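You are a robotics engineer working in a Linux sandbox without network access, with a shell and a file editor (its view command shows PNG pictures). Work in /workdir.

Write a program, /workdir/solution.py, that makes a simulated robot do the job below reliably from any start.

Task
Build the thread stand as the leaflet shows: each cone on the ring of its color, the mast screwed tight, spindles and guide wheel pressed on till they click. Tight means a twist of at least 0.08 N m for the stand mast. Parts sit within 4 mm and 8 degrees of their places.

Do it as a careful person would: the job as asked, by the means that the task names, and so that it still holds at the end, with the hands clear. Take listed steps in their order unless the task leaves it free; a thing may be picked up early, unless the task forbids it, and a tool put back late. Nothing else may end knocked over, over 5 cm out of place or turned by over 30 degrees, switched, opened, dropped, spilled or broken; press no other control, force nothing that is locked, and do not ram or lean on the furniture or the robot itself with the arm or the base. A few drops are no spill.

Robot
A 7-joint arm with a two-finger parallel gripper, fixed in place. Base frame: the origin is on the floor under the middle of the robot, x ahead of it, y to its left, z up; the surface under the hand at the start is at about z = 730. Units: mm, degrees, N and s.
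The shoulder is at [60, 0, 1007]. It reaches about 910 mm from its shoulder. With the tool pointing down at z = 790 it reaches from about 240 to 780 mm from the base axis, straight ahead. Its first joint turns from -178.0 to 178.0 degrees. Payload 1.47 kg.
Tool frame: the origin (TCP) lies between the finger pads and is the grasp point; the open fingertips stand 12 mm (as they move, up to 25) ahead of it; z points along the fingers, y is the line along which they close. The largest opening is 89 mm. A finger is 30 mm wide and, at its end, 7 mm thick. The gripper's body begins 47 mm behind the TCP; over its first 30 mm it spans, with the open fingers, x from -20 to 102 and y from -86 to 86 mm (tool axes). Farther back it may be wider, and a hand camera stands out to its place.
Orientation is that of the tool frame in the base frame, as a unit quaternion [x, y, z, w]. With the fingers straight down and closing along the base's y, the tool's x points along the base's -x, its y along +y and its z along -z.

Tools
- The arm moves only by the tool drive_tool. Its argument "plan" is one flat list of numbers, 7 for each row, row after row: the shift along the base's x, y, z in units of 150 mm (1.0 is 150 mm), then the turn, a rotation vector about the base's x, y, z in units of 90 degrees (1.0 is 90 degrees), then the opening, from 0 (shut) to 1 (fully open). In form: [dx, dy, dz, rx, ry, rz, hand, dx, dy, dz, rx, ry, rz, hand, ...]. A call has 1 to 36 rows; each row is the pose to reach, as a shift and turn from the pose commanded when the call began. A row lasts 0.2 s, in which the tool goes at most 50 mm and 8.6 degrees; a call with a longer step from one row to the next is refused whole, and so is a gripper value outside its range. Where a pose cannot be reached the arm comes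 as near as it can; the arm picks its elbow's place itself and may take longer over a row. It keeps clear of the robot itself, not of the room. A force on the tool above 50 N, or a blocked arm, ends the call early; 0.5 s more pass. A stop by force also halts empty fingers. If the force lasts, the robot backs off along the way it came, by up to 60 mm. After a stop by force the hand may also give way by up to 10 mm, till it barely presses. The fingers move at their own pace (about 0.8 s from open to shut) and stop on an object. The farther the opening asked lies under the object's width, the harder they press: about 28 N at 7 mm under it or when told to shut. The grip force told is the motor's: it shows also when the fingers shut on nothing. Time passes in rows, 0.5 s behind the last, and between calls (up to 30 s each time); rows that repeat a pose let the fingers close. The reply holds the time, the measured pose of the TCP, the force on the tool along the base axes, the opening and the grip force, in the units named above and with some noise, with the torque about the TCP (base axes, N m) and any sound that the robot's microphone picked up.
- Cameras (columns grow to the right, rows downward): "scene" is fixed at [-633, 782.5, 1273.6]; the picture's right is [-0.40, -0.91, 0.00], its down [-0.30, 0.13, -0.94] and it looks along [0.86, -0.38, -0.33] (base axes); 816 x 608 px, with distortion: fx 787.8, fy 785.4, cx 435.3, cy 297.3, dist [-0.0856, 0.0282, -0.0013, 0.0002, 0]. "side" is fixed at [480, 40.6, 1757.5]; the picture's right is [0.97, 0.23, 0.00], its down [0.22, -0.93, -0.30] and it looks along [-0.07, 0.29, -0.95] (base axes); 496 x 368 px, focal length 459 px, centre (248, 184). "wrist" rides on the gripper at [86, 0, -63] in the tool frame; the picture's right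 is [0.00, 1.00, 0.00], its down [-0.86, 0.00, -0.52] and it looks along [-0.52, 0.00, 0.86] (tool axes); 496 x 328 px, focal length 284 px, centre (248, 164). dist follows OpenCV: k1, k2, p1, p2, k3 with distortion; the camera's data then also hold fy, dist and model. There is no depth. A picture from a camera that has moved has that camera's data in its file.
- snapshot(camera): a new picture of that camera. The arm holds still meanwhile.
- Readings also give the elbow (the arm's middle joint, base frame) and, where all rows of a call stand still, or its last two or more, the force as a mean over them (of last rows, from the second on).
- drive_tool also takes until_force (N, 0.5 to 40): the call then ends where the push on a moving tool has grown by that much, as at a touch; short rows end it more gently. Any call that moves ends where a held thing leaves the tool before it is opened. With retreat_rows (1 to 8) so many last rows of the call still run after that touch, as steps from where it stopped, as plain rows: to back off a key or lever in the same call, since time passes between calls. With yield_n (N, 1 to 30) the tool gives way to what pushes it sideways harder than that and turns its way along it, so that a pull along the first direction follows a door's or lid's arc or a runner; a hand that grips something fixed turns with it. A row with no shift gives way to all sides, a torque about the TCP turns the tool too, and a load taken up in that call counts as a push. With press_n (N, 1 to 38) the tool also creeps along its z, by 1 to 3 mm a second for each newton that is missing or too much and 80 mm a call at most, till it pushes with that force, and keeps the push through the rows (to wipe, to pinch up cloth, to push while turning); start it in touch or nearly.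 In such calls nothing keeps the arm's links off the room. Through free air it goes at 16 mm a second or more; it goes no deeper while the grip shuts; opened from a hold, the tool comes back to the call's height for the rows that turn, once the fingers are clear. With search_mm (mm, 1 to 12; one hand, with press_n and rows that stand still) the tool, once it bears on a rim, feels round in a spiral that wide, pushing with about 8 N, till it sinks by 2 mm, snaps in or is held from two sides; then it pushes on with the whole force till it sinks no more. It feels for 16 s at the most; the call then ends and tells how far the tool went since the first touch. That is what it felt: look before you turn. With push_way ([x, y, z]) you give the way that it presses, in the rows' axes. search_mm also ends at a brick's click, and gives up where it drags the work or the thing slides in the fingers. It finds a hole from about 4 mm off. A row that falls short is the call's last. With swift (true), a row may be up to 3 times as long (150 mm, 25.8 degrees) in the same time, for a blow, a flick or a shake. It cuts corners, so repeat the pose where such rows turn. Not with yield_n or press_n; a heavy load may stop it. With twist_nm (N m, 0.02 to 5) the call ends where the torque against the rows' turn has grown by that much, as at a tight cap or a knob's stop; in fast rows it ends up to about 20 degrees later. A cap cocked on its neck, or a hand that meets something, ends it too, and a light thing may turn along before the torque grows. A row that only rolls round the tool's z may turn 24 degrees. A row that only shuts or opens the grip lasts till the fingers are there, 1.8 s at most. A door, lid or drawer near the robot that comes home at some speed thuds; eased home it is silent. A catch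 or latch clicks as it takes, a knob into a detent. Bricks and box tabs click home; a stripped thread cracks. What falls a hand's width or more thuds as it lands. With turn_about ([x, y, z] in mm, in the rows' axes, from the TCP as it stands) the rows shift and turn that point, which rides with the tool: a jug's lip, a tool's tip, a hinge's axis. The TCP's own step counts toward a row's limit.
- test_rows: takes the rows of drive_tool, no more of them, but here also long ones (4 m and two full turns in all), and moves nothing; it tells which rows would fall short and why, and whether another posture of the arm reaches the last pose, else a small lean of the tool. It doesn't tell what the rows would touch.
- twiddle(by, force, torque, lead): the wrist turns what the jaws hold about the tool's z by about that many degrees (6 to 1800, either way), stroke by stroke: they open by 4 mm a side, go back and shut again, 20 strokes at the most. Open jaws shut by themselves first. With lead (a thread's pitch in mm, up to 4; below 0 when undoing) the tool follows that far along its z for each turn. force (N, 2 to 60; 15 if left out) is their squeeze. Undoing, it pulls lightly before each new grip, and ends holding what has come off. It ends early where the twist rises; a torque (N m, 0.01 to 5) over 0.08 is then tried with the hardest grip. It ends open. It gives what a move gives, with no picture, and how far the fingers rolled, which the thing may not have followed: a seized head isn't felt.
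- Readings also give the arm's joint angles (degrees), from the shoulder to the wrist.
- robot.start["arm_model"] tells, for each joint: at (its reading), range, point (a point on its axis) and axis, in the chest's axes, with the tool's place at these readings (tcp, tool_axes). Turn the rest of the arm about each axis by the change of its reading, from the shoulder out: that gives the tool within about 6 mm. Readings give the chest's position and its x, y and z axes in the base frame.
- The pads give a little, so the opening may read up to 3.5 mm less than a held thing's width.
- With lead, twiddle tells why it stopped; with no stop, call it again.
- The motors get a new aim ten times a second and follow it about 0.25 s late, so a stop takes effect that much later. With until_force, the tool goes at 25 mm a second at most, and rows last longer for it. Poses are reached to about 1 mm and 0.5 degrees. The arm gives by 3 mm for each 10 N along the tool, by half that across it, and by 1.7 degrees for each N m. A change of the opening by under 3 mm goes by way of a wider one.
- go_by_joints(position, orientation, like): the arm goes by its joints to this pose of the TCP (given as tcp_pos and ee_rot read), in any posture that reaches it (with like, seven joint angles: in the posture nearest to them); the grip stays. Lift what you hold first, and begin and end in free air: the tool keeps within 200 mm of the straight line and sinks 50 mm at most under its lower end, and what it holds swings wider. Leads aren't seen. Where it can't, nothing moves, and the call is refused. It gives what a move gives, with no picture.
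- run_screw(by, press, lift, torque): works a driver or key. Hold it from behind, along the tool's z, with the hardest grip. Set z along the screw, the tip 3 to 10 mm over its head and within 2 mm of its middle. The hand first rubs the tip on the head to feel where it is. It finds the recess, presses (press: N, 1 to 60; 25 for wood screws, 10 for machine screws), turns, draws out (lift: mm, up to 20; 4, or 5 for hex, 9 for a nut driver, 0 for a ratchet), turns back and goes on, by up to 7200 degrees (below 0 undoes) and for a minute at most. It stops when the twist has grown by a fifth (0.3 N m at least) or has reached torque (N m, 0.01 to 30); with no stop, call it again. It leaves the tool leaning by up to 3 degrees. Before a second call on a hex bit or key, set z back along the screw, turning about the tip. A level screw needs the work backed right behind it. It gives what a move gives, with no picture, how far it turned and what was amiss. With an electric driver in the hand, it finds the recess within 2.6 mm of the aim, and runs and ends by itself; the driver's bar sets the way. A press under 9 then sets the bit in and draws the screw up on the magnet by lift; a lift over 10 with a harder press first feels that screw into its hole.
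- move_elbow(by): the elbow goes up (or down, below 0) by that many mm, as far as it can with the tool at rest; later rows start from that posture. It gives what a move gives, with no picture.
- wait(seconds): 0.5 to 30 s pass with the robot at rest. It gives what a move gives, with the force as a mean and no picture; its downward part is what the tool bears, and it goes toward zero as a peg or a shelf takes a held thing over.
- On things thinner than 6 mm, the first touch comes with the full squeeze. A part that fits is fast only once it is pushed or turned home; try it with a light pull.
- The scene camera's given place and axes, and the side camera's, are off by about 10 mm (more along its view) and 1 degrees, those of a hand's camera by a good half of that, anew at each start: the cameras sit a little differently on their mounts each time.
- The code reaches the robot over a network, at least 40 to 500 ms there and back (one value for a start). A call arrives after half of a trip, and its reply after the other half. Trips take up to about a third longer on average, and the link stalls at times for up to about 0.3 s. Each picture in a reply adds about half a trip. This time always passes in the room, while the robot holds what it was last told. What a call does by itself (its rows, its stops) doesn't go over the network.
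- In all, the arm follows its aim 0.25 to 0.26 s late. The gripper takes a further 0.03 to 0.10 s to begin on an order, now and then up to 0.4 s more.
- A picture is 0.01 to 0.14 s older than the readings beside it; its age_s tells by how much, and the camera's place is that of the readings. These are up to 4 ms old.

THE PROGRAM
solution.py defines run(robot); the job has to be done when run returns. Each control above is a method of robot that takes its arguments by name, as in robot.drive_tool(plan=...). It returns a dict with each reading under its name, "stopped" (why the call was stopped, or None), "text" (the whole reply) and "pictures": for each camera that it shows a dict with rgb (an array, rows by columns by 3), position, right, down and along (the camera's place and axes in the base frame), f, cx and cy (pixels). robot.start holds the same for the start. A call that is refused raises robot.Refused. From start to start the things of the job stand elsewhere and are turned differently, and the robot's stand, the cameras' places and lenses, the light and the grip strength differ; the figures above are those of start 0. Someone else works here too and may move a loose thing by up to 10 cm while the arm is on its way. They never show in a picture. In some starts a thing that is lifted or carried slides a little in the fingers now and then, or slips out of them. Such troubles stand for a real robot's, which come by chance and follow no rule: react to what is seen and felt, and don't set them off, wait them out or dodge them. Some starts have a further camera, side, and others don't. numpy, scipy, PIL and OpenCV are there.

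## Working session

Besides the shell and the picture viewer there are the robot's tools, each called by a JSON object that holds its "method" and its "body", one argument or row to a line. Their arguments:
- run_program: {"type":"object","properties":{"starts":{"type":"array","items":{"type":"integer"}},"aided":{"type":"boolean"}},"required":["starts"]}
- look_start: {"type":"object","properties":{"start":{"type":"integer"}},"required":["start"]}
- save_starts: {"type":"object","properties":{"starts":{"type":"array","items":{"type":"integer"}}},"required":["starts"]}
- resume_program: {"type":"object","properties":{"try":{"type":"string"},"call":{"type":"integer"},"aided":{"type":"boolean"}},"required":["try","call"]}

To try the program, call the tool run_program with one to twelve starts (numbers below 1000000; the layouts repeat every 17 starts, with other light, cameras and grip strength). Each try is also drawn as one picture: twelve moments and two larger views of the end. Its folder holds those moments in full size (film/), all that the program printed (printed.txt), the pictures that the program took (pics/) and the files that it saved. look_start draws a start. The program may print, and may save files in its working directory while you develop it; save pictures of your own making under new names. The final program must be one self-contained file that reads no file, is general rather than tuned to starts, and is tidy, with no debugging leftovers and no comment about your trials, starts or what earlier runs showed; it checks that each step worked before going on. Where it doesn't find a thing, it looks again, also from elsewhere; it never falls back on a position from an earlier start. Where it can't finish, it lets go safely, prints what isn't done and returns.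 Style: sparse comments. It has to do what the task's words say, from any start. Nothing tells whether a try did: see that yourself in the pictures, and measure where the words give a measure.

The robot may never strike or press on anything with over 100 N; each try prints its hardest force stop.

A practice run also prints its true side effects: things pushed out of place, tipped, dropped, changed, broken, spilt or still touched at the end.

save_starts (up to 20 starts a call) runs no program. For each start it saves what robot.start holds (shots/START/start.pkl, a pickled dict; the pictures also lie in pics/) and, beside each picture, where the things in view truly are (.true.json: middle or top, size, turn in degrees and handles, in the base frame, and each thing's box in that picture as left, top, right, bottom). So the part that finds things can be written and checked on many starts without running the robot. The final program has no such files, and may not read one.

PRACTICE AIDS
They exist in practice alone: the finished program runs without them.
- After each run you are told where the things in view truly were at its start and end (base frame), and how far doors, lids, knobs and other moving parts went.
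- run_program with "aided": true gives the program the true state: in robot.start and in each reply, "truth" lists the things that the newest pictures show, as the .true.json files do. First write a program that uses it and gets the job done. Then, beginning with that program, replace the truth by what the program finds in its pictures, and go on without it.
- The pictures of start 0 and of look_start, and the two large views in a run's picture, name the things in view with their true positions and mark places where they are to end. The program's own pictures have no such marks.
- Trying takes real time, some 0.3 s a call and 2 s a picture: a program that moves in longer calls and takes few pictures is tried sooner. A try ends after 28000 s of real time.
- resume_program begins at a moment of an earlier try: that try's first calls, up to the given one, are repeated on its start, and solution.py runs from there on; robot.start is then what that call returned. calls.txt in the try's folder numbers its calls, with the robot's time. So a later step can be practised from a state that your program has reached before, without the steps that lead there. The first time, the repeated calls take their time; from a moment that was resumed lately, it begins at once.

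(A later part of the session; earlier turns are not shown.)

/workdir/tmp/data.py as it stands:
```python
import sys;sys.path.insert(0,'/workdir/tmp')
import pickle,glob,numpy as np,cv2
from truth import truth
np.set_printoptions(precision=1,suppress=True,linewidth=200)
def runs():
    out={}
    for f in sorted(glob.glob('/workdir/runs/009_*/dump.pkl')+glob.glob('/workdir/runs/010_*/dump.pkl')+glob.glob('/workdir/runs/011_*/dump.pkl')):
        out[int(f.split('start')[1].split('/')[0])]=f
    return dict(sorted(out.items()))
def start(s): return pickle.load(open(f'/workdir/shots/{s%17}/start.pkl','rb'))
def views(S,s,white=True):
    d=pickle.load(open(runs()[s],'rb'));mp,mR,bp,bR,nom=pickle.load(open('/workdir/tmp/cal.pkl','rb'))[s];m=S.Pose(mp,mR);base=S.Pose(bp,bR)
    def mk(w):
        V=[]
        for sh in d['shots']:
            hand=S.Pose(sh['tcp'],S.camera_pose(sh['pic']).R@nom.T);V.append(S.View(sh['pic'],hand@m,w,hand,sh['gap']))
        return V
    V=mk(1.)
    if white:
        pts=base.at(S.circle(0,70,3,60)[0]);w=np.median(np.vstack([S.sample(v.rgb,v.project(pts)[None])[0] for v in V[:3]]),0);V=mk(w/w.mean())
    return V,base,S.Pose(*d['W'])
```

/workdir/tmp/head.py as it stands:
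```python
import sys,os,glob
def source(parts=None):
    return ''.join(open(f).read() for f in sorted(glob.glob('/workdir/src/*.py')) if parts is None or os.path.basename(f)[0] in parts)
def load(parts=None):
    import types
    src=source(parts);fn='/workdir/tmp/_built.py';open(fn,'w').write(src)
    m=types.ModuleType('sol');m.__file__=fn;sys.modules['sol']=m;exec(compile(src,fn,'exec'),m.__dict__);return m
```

View /tmp/o.png

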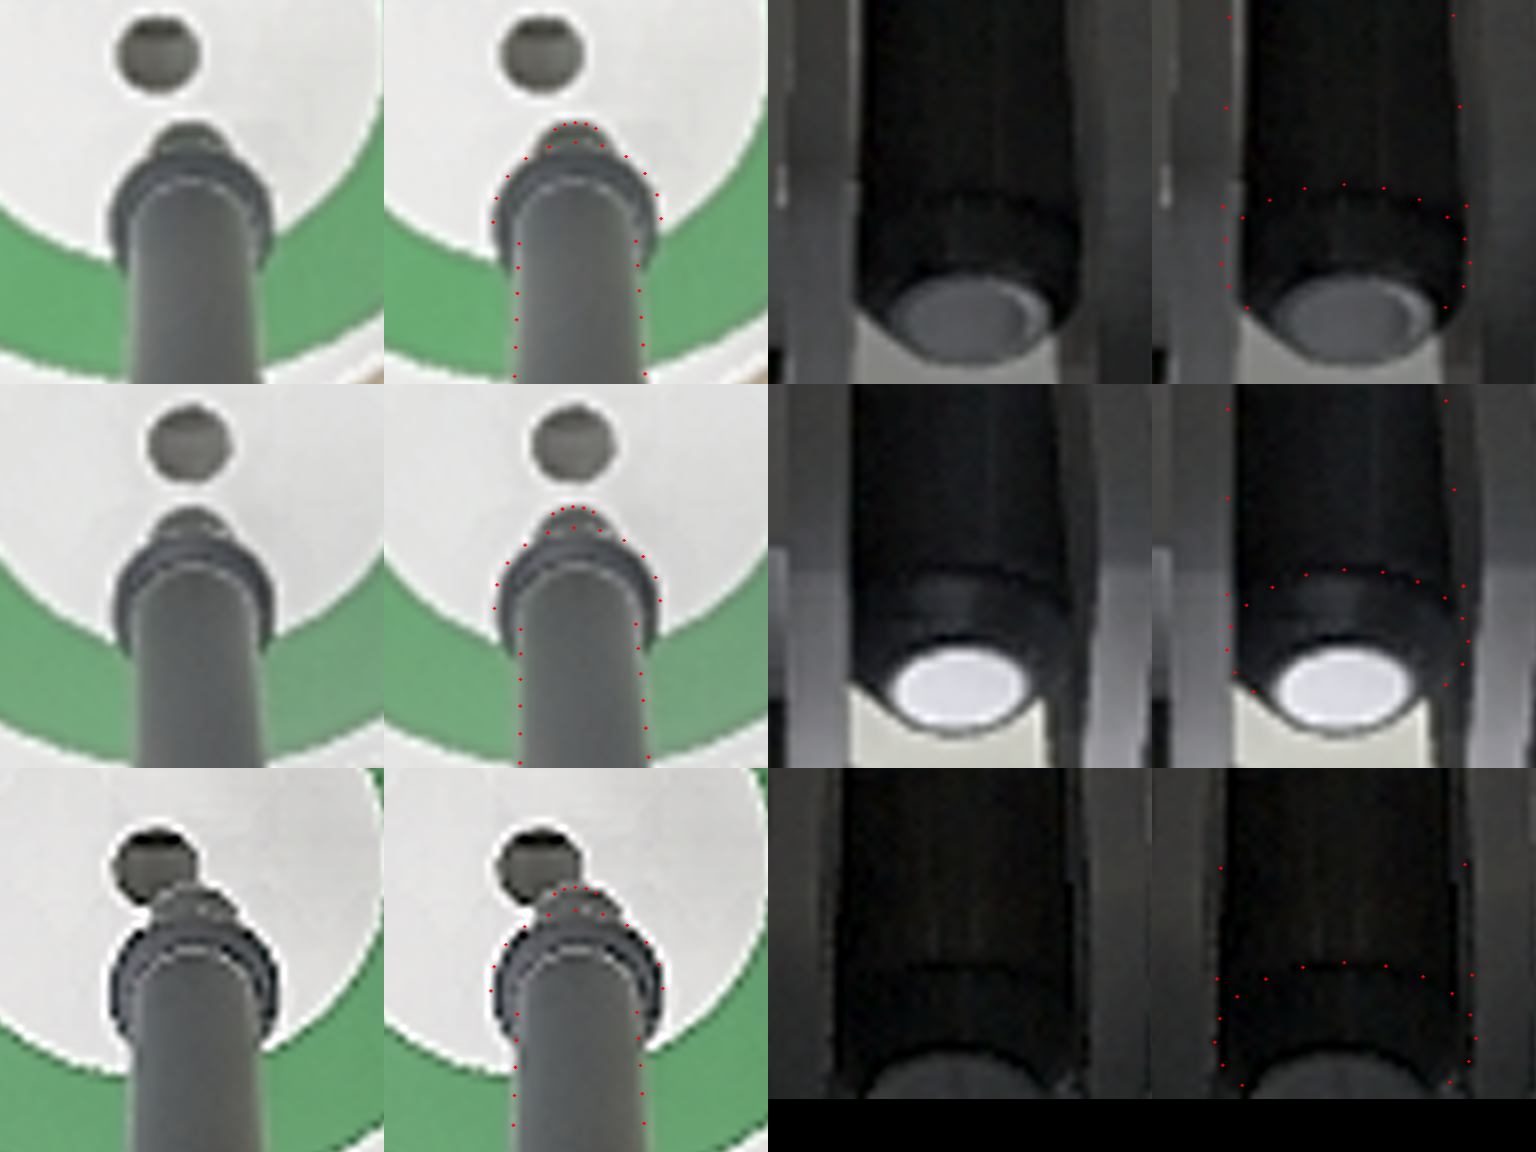

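```bash
cd /workdir; grep -rhi "mean" runs/00*/printed.txt | cut -c1-400 | sort | uniq -c | sort -rn | head -8; grep -rh "search_mm\|since the first touch\|felt" runs/00*/printed.txt runs/00*/calls.txt | cut -c1-300 | head; ls runs | head -30; head -c 1500 runs/012_start13/calls.txt
```

```text
      1 wait 23.1 [524.8, -46.6, 851.3] F [-1.0, 0.5, -0.2] T [0.0, 0.03, -0.01] gap 88.8 0.0  ['mean force: [-0.15, -0.07, 0.21]']
      1 tw 300.1 [523.5, -49.9, 942.0] F [-0.4, 0.4, -0.7] T [0.03, 0.01, -0.02] gap 0.0 22.5 the jaws are shut, and hold nothing ['mean force: [0.11, 0.1, -0.04]', 'stops so far: 1, the hardest at 61 N', 'fingers rolled: 0.0', 'strokes: 0', 'stopped: the jaws are shut, and hold nothing']
      1 tw 297.9 [523.4, -49.9, 942.0] F [1.0, 1.0, -0.4] T [-0.03, 0.04, 0.03] gap 0.0 22.7 the jaws are shut, and hold nothing ['mean force: [0.06, -0.11, -0.02]', 'stops so far: 1, the hardest at 61 N', 'fingers rolled: 0.0', 'strokes: 0', 'stopped: the jaws are shut, and hold nothing']
      1 tw 295.6 [523.5, -49.9, 942.0] F [0.4, 0.5, -0.1] T [0.0, 0.04, -0.01] gap 0.0 22.9 the grip shut on nothing ['mean force: [-0.2, -0.18, 0.16]', 'stops so far: 1, the hardest at 61 N', 'fingers rolled: 60.0', 'strokes: 1', 'stopped: the grip shut on nothing']
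      1 press 8 {} 74.0 [496.4, -99.8, 870.8] F [-0.2, 0.3, 0.4] T [-0.04, -0.04, 0.01] gap 9.7 28.4  ['mean force: [-0.78, -0.31, 4.14]']
      1 press 8 {} 49.0 [583.0, -49.9, 866.9] F [-1.5, -0.6, 6.5] T [0.01, 0.11, 0.04] gap 9.4 27.8  ['mean force: [-0.34, 0.0, 4.53]', 'heard: snap']
      1 press 8 {} 336.3 [525.9, -50.1, 941.0] F [0.4, -0.7, -0.5] T [0.01, -0.02, 0.02] gap 22.0 27.9  ['mean force: [0.15, -0.05, -0.37]', 'stops so far: 1, the hardest at 61 N']
      1 press 8 {} 24.7 [496.1, -0.0, 872.3] F [-4.6, 0.6, 8.4] T [0.01, 0.19, -0.01] gap 9.9 27.7  ['mean force: [-1.96, -0.05, 4.86]', 'heard: snap']
[{'name': 'felt pad', 'centre': [314.0, 284.0, 735.0], 'size': [54.0, 54.0, 10.0], 'yaw': 116.0, 'tilt': 0, 'foot_top_z': [730.0, 740.0]}, {'name': 'cone holder', 'centre': [279.0, 369.0, 761.0], 'size': [30.0, 30.0, 40.0], 'yaw': -6.0, 'tilt': 0, 'foot_top_z': [741.0, 781.0]}, {'name': 'gold thread
{'stopped': None, 'text': 'would fall short: row 2 (row 2: the arm is stretched; short by 109.0 mm and 0.0 degrees; no clear posture reaches the last pose from here)', 'would fall short': 'row 2 (row 2: the arm is stretched; short by 109.0 mm and 0.0 degrees; no clear posture reaches the last pose f
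{'stopped': None, 'text': 'clock: 5.4\ntcp_pos: [450.2, -0.2, 1049.9]\nee_rot: [-0.706, 0.708, 0.001, -0.001]\ncontact_force: [0.7, -0.4, -0.1]\ntorque: [-0.03, 0.0, 0.03]\nfinger_gap: 88.8\ngrasp_force: 0.1\njoint angles: [-11.8, -17.5, 10.1, 120.8, 3.1, 76.6, 87.3]\nelbow: [22.5, 17.2, 1303.1]\nch
press 25 {'search_mm': 4} 93.7 [582.9, -51.8, 869.2] F [1.1, 0.4, 0.5] T [-0.02, 0.0, 0.0] gap 9.5 27.3 stopped in row 10: it sank and bears again, or is held from two sides; the commanded pose is now the measured one ['mean force: [-0.63, 0.02, 7.74]', 'the tool went since the first touch: [-0.5, -
press 25 {'search_mm': 4} 138.5 [499.9, -99.3, 883.8] F [-1.4, -0.8, 8.5] T [0.05, 0.2, 0.02] gap 9.8 27.5  ['mean force: [-0.61, 0.04, 7.64]', 'the tool went since the first touch: [1.2, 0.1, -0.9]']
   TRUTH felt pad [506.0, 40.0, 762.0] 139 [734.0, 791.0]
   TRUTH felt pad [635.0, -29.0, 756.0] 156 [738.0, 775.0]
   TRUTH felt pad [496.0, 1.0, 766.0] 0 [761.0, 771.0]
   TRUTH felt pad [583.0, -50.0, 766.0] 0 [761.0, 771.0]
002_start0
003_start1
004_start1
005_start1
006_start1
007_start1
008_start1
009_start3
009_start5
009_start8
010_start0
010_start1
010_start10
010_start11
010_start12
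010_start13
010_start14
010_start2
010_start4
010_start6
010_start7
010_start9
011_start0
011_start1
011_start4
011_start5
012_start1
012_start13
012_start3
012_start5
1 1.3 s test_rows
2 3.1 s drive_tool
3 3.3 s snapshot
4 3.9 s test_rows
5 9.0 s drive_tool
6 9.1 s snapshot
7 9.5 s test_rows
8 13.9 s drive_tool
9 14.1 s snapshot
10 14.4 s test_rows
11 19.9 s drive_tool
12 23.1 s drive_tool
13 23.2 s snapshot
14 24.1 s test_rows
15 26.5 s drive_tool
16 26.6 s snapshot
17 27.0 s test_rows
18 29.4 s drive_tool
19 29.5 s snapshot
20 29.9 s test_rows
21 33.5 s drive_tool
22 33.7 s snapshot
23 34.0 s test_rows
24 36.2 s drive_tool
25 36.4 s snapshot
26 36.8 s test_rows
27 38.6 s drive_tool
28 38.7 s snapshot
29 39.1 s test_rows
30 41.5 s drive_tool
31 41.6 s snapshot
32 42.0 s test_rows
33 44.3 s drive_tool
34 44.4 s snapshot
35 44.8 s test_rows
36 47.4 s drive_tool
37 47.6 s snapshot
38 48.0 s test_rows
39 50.2 s drive_tool
40 50.4 s snapshot
41 80.6 s test_rows
42 84.6 s drive_tool
43 84.8 s snapshot
44 85.2 s test_rows
45 91.2 s drive_tool
46 92.2 s drive_tool
47 92.3 s snapshot
48 93.2 s test_rows
49 96.1 s drive_tool
50 96.2 s snapshot
51 98.7 s test_rows
52 100.2 s drive_tool
53 103.0 s drive_tool
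54 104.5 s drive_tool
55 105.9 s drive_tool
56 106.1 s test_rows
57 110.0 s drive_tool
58 110.1 s snapshot
59 112.2 s drive_tool
60 113.1 s drive_tool
61 115.8 s drive_tool
62 117.4 s drive_tool
63 117.5 s snapshot
64 119.4 s drive_tool
65 120.3 s drive_tool
66 123.0 s drive_tool
67 124.6 s drive_tool
68 124.7 s snapshot
69 126.6 s drive_tool
70 127.4 s drive_tool
71 128.3 s drive_tool
72 130.9 s drive_tool
73 132.6 s drive_tool
74 132.7 s snapsh
```

```bash
cd /workdir; cat tmp/mock.py
```

```text
import sys;sys.path.insert(0,'/workdir/tmp')
from data import *
import head,time
S=head.load();Z=S.Z;Pose=S.Pose
SH={s.name:s for s in S.SEARCH_ORDER}
COL={'spindle':(50,50,55),'felt pad':(75,75,82),'cone holder':(200,60,45),'retainer':(190,190,188),'mast':(170,170,170),'guide wheel':(150,150,150),'blue cone':(50,85,180),'gold cone':(220,165,40),'green cone':(55,135,65)}
def mesh(sh):
    o=[tuple(x) for x in sh.outer];b=sh.bore.clip(0,None) if sh.bore[0,1]>0 else np.array([(0,0),(sh.height,0)])
    prof=[tuple(b[0])]+o+[tuple(b[1]),tuple(b[0])];Q=[];C=[];h=S.heading(np.arange(33)*360/32)
    for (z0,r0),(z1,r1) in zip(prof,prof[1:]):
        if r0==0 and r1==0: continue
        n=int(abs(z1-z0)/9)+1
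        for k in range(n):
            za,ra,zb,rb=z0+(z1-z0)*k/n,r0+(r1-r0)*k/n,z0+(z1-z0)*(k+1)/n,r0+(r1-r0)*(k+1)/n
            c=np.array(COL[sh.name],float);zm=(za+zb)/2
            if 'cone' in sh.name and sh is not S.HOLDER and (zm<5 or zm>76.65 or z1<z0): c[:]=215
            if sh is S.MAST and 150<=zm<=177.6: c[:]=40
            if z1<z0: c*=.35
            Q.append(np.stack([h[:-1]*ra+Z*za,h[1:]*ra+Z*za,h[1:]*rb+Z*zb,h[:-1]*rb+Z*zb],1));C+= [c]*32
    return np.vstack(Q),np.array(C)
MESH={n:mesh(s) for n,s in SH.items()}
class Refused(Exception): pass
class Mock:
    Refused=Refused
    def __init__(s,lay,seed=0,slips=(),moves=(),slides=(),verbose=False):
        s.rng=np.random.default_rng(seed);s.start=start(lay);L=pickle.load(open('/workdir/tmp/layouts.pkl','rb'))[lay]
        s.B=S.Bench(Pose(*L['base']));s.B.leaflet=Pose(*L['leaflet']);s.B.things=[S.Thing(SH[n],Pose(p,R)) for n,p,R in L['things']];s.B.locate_rack()
        s.chain=S.Chain(s.start);s.cmd=s.tool=Pose(s.start['tcp_pos'],s.chain.tool.R);s.q=np.array(s.start['joint angles'])
        s.stated=s.tool.inverse()@S.camera_pose(s.start['pictures']['wrist']);s.mount=s.stated@Pose(s.rng.normal(0,2.5,3),S.turn(s.rng.normal(0,.4,3)))
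        s.gap=89.;s.held=None;s.clock=0;s.calls=0;s.pics=0;s.slips,s.moves,s.slides=set(slips),set(moves),set(slides);s.picks=0;s.log=[];s.turned=0;s.verbose=verbose;s.rows_held=0;s.order=[]
    def say(s,*a):
        m=' '.join(map(str,a))
        if not s.log or s.log[-1]!=m: s.log.append(m);print('   [mock %ds]'%s.clock,m,flush=True)
    def reply(s,stopped=None,text=''):
        s.calls+=1;q=s.chain.solve(Pose.batch([s.tool]))[0][0];q[6]=s.q[6]+S.wrap(q[6]-s.q[6]);s.q=q
        return {'tcp_pos':s.tool.p.round(1).tolist(),'ee_rot':S.Rotation.from_matrix(s.tool.R).as_quat().round(4).tolist(),'joint angles':q.tolist(),'finger_gap':s.gap,'contact_force':[0,0,0],'stopped':stopped,'text':text,'clock':s.clock}
    def rows(s,plan):
        r=np.array(plan).reshape(-1,7);assert 1<=len(r)<=36,len(r);return r,[Pose(s.cmd.p+x[:3]*150,S.turn(x[3:6]*90)@s.cmd.R) for x in r]
    def test_rows(s,plan):
        P=Pose.batch(s.rows(plan)[1]);q=s.chain.solve(P)[0];e=np.linalg.norm(s.chain.forward(q)[0].p-P.p,axis=1)
        return {'would fall short':1} if e.max()>3 else {}
    def post(s,th,pose):
        for seat in S.SEATS:
            if seat.shape.name.split()[-1]==th.shape.name.split()[-1]:
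                h=s.B.base.at(seat.home.p);d=S.norm((pose.p-h)[:2])
                if d<(8 if th.shape in(S.SPINDLE,) else 14) and pose.tilt<12: return seat,h,d
        return None,None,None
    def blocked(s,tool,force):
        if s.held is None: return (tool.at(S.hand_balls(round(s.gap))[:200,:3])[:,2]-s.B.floor(tool.at(S.hand_balls(round(s.gap))[:200,:3]))).min()<-1.5
        th=s.held;pose=tool@th.held;seat,h,d=s.post(th,pose)
        if seat:
            up=pose.p[2]-h[2];cur=(s.tool@th.held).p[2]-h[2]
            if cur>=seat.entry-.01 and up<seat.entry and (d>(11 if 'cone'==th.shape.name[-4:] else 3.5 if th.shape is S.PAD else 1.6) or pose.tilt>5): return True
            return up<(5.3 if th.shape is S.MAST and not th.fastened else 0)
        if th.shape is S.SPINDLE and s.B.rack is not None and (abs(s.B.rack.local(pose.p)[:2])<S.RACK_HALF).all(): return pose.p[2]<742
        P=pose.at(th.shape.balls[:,:3]);return (P[:,2]-2-s.B.floor(P)).min()<-.3 and tool.p[2]<s.tool.p[2]
    def hits(s):
        hb=S.hand_balls(round(s.gap));P=s.tool.at(hb[:,:3])
        if (P[:,2]-s.B.floor(P)).min()<-2: s.say('HIT floor')
        c=s.B.leaflet.local(P)
        if ((abs(c[:,0])<210)&(c[:,1]>0)&(c[:,1]<297)&(c[:,2]<0)).any(): s.say('HIT leaflet')
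        for th in s.B.things:
            if th is s.held or S.norm(th.middle-s.tool.p)>420: continue
            if th.distance(P).min()<-1 and s.gap>1 or th.distance(P).min()<-1: s.say('HIT hand',th.shape.name,s.where())
            if s.held is not None and s.held.overlaps(th) and S.norm((s.held.pose.p-th.pose.p)[:2])>14: s.say('HIT',s.held.shape.name,th.shape.name)
    def where(s):
        import traceback
        return '<'.join([f.name for f in traceback.extract_stack() if '_built' in f.filename][::-1][1:5])
    def step(s,tool):
        s.tool=tool
        if s.held is not None: s.held.pose=tool@s.held.held
    def scatter(s,th,reach,topple):
        for k in range(200):
            p=th.middle+np.r_[s.rng.uniform(-1,1,2)*(reach+k/2),0];lean=th.pose.tilt if th.pose.tilt>80 else 0
            if topple: lean=s.rng.choice([l for l in th.shape.leans if l>80 and (l<100 or th.shape is S.RETAINER) and th.shape is not S.PAD] or [0])
            t=S.Thing(th.shape,S.resting(th.shape,S.leaning(lean,s.rng.uniform(0,360)),p,s.B.floor(p)));f=s.B.floor(t.points,3);l=s.B.board.local(t.points)
            if f.min()==f.max()<745 and -215<l[:,1].min() and l[:,1].max()<165 and abs(l[:,0]).max()<420 and np.hypot(*p[:2])<800 and all(o.distance(t.points).min()>4 for o in s.B.others(th)): th.pose=t.pose;return
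    def drive_tool(s,plan,until_force=None,press_n=None,push_way=None):
        r,P=s.rows(plan);d=np.diff(np.vstack([np.zeros(6),r[:,:6]]),axis=0)
        if np.linalg.norm(d[:,:3],axis=1).max()*150>50 or np.linalg.norm(d[:,3:],axis=1).max()*90>8.6: raise Refused('step')
        s.clock+=.2*len(r)+.8;want=r[-1,6]*89.1;text='';moving=np.abs(r[:,:6]).max()>0
        if press_n:
            for _ in range(int(press_n*1.8*(.2*len(r)+.5)*4)):
                t=s.tool.shifted(-Z*.25)
                if s.blocked(t,press_n):
                    if s.held is not None and s.held.shape in(S.SPINDLE,S.WHEEL) and not s.held.fastened:
                        seat,h,_=s.post(s.held,s.held.pose)
                        if seat and s.held.pose.p[2]-h[2]<1 and press_n>6: s.held.fastened=True;text='heard: snap'
                    break
                s.step(t)
            s.cmd=s.tool.shifted(-Z*press_n*.25);s.hits();return s.reply(None,text)
        if s.held is None and not (want<1 and not moving): s.gap=want
        elif s.held is None:
            for th in s.B.things:
                ax=s.tool.local(th.pose.at(np.outer(np.linspace(0,th.shape.height,300),Z)));tip=S.fingertip(th.shape.radius*1.6)
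                m=(abs(ax[:,0])<15)&(ax[:,2]<tip)&(ax[:,2]>tip-42)&(abs(ax[:,1])<s.gap/2)
                if m.any() and th.home is None:
                    w=2*th.shape.radius_at(np.linspace(0,th.shape.height,300)[m]).max();s.held=th;th.held=s.tool.inverse()@th.pose;th.held.p[1]-=ax[m,1].mean();s.picks+=1;s.rows_held=0;th.fastened=False;break
            s.gap=w if s.held else 0.
            if s.verbose and s.held: s.say('grip',s.held.shape.name,'tilt %d lean %d'%(S.angle(s.tool.axis,-Z),S.angle(s.held.held.axis,-Z)))
        elif want>s.gap: s.let_go();s.gap=want
        if s.held is None and moving and s.picks in s.moves and want>20:
            th=min(s.B.loose(),key=lambda t:S.norm(t.middle-P[-1].p))
            if S.norm(th.middle-P[-1].p)<170 and P[-1].p[2]<P[0].p[2]+100 and th.shape not in(S.SPINDLE,S.MAST): s.moves.discard(s.picks);s.scatter(th,70,False);s.say('moved',th.shape.name)
        err=Pose(s.rng.normal(0,.6,3),S.turn(s.rng.normal(0,.12,3))) if moving else s.cmd.inverse()@s.tool
        for goal in P if moving else []:
            q=s.chain.solve(Pose.batch([goal]))[0][0];q[6]=s.q[6]+S.wrap(q[6]-s.q[6]);s.q=q
            if abs(q[6])>176: s.say('J7 %d'%q[6])
            g=goal@err;a=s.tool;n=int(S.norm(g.p-a.p)/(.5 if until_force else 15))+1
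            for k in range(n):
                t=a.toward(g,(k+1)/n)
                if t.p[2]<s.tool.p[2] and s.blocked(t,0):
                    s.cmd=s.tool
                    if not until_force: s.say('RAM')
                    return s.reply('stopped: the force on the tool changed')
                s.step(t)
                if not until_force or k==n-1: s.hits()
            if s.held is not None:
                s.rows_held+=1
                if s.picks in s.slides and s.rows_held==10:
                    s.slides.discard(s.picks);s.held.held=s.held.held.turned(S.Y*s.rng.normal(0,6),Z*15.).shifted(s.tool.R.T@Z*-s.rng.uniform(1,4)+S.X*s.rng.normal(0,1.5));s.say('slid',s.held.shape.name)
                if s.picks in s.slips and s.rows_held==12:
                    s.slips.discard(s.picks);th=s.held;s.held=None;s.gap=0;s.scatter(th,50,True);s.say('slipped',th.shape.name,th.pose.tilt);s.cmd=s.tool;return s.reply('stopped: the held thing left the tool')
        s.cmd=P[-1];out=s.reply()
        return out
    def let_go(s):
        th,s.held=s.held,None;seat,h,d=s.post(th,th.pose)
        if seat and th.pose.p[2]-h[2]<seat.entry-2:
            fall=th.pose.p[2]-h[2];R=S.frame(Z,th.pose.R[:,0])
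            if th.shape in(S.SPINDLE,S.WHEEL,S.MAST) and not th.fastened: th.pose=Pose(h+Z*fall,R);return
            th.pose=Pose(h,R);th.home=seat.home;s.order.append(th.shape.name)
            if seat.shape is not th.shape and not any(q.shape is th.shape and S.norm(q.home.p-seat.home.p)<1 for q in S.SEATS): s.say('WRONG station')
            if s.verbose: s.say('seated',th.shape.name,'fall %d'%fall)
        else:
            lean=min([0]+[l for l in th.shape.leans if l>80],key=lambda l:abs(l-th.pose.tilt));p=th.middle
            th.pose=S.resting(th.shape,S.frame(S.leaning(lean,S.bearing(th.pose.axis))[:,2],th.pose.R[:,0]),p,s.B.floor(p));s.say('set down',th.shape.name,lean,'fall %.1f'%(p[2]-th.middle[2]))
    def twiddle(s,by,force,torque,lead):
        s.clock+=55;th=s.held;s.turned+=1;s.step(s.tool.shifted(-Z*2.65));s.cmd=s.tool
        if s.turned<2: return s.reply()
        th.fastened=True;s.let_go();s.gap=37.5;return s.reply('the twist at the wrist rose to the torque asked for')
    def go_by_joints(s,position,orientation,like):
        s.cmd=Pose(position,S.Rotation.from_quat(orientation).as_matrix());s.step(s.cmd);s.q=np.array(like);s.clock+=4;return s.reply()
    def snapshot(s,camera):
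        s.pics+=1;pic=dict(s.start['pictures']['wrist']);cam=s.tool@s.mount;st=s.tool@s.stated;K=2
        im=np.full((328*K,496*K,3),(215,214,205),np.uint8);f=pic['f']*K;c=np.array([pic['cx'],pic['cy']])*K-.5
        def px(P): l=cam.local(P);return ((l[...,:2]/np.maximum(l[...,2:],5)*f+c)*16).clip(-1e6,1e6).astype(np.int32),l[...,2]
        def poly(P,col):
            l=cam.local(P);o=[]
            for a,b,la,lb in zip(P,np.roll(P,-1,0),l[:,2],np.roll(l[:,2],-1)):
                if la>20:o.append(a)
                if (la>20)!=(lb>20): o.append(a+(b-a)*(20-la)/(lb-la))
            if len(o)>2: cv2.fillPoly(im,[px(np.array(o))[0]],tuple(map(int,col)),cv2.LINE_8,4)
        B=s.B
        poly(B.board.at(S.BOARD_CORNERS-Z*11),(160,130,90));poly(B.board.at(S.BOARD_CORNERS),(205,175,130))
        poly(B.leaflet.at(np.array([[-210,0,0],[210,0,0],[210,297,0],[-210,297,0.]])),(190,190,190))
        for p,t in zip(S.LEAFLET.points,S.LEAFLET.tangents):
            q,z=px(B.leaflet.at(np.array([p-t*4,p+t*4])))
            if z.min()>20: cv2.line(im,tuple(map(int,q[0])),tuple(map(int,q[1])),(110,110,110),2,cv2.LINE_8,4)
        poly(B.base.at(S.circle(-20,98,60)[0]),(170,170,165));poly(B.base.at(S.circle(0,98,60)[0]),(220,220,220))
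        for k,at in S.STATIONS.items():
            for r,col in ((35.7,COL[k+' cone']),(22.2,(220,220,220)),(4,(40,40,40))): poly(B.base.at(S.circle(0,r,60)[0]+at),col)
        poly(B.rack.at(S.BOARD_CORNERS/[360,150,1]*[62,11.5,0]+Z*13),(150,95,55))
        Q=[];C=[]
        for th in B.things:
            q,col=MESH[th.shape.name];w=th.pose.at(q.reshape(-1,3)).reshape(-1,4,3);n=S.unit(np.cross(w[:,2]-w[:,0],w[:,3]-w[:,1]))
            m=((cam.p-w[:,0])*n).sum(1)>0
            if th.shape is S.SPINDLE and th.pose.tilt<5: m&=w[:,:,2].mean(1)>B.floor(th.pose.p)
            Q.append(w[m]);C.append(col[m]*(.72+.28*(n[m]@S.unit(np.array([.2,.3,1]))))[:,None])
            if th.shape is S.WHEEL:
                p,t=th.pose.at(S.WHEEL.wires[0]),S.WHEEL.wires[1]@th.pose.R.T;a=S.unit(np.cross(t,cam.p-p))*1.4
                Q.append(np.stack([p-t*2.4-a,p+t*2.4-a,p+t*2.4+a,p-t*2.4+a],1));C.append(np.full((len(p),3),105.))
        Q,C=np.vstack(Q),np.vstack(C);q,z=px(Q);d=np.linalg.norm(Q.mean(1)-cam.p,axis=1);ok=(z.min(1)>15)&(abs(q.mean(1)/16-c).max(1)<700)
        for lo,hi,_ in S.hand_boxes(s.gap)[:8]: pass
        for i in np.argsort(-d):
            if ok[i]: cv2.fillConvexPoly(im,q[i],C[i].tolist(),cv2.LINE_8,4)
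        for lo,hi,_ in S.hand_boxes(s.gap)[:8]:
            k=np.array(list(S.itertools.product(*zip(lo,hi))),float);k[:,2]=np.maximum(k[:,2],-65);cv2.fillConvexPoly(im,cv2.convexHull(px(s.tool.at(k))[0]),(35,35,35),cv2.LINE_8,4)
        im=cv2.GaussianBlur(cv2.resize(im,(496,328),interpolation=cv2.INTER_AREA),(0,0),.6)
        pic.update(rgb=(im+s.rng.normal(0,1.5,im.shape)).clip(0,255).astype(np.uint8),position=st.p.round(1).tolist(),right=st.R[:,0].tolist(),down=st.R[:,1].tolist(),along=st.R[:,2].tolist())
        cv2.imwrite('/tmp/mockpics/%03d.jpg'%s.pics,pic['rgb'][...,::-1]) if s.verbose else None
        return {'pictures':{'wrist':pic}}
if __name__=='__main__':
    import os,argparse;os.makedirs('/tmp/mockpics',exist_ok=True);cv2.setNumThreads(1)
    a=argparse.ArgumentParser();a.add_argument('lays',type=int,nargs='+');a.add_argument('-v',action='store_true');a.add_argument('--seed',type=int,default=0)
    for k in('slips','moves','slides'): a.add_argument('--'+k,type=int,nargs='*',default=[])
    a=a.parse_args()
    for lay in a.lays:
        t=time.time();print('--- layout',lay,flush=True);m=Mock(lay,lay+100*a.seed,a.slips,a.moves,a.slides,a.v);S.run(m)
        print('=== layout',lay,'seated',len(m.order),'in order',m.order==[x.shape.name for x in S.SEATS][:len(m.order)],'sim %ds calls %d pics %d real %ds'%(m.clock,m.calls,m.pics,time.time()-t),flush=True)
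```

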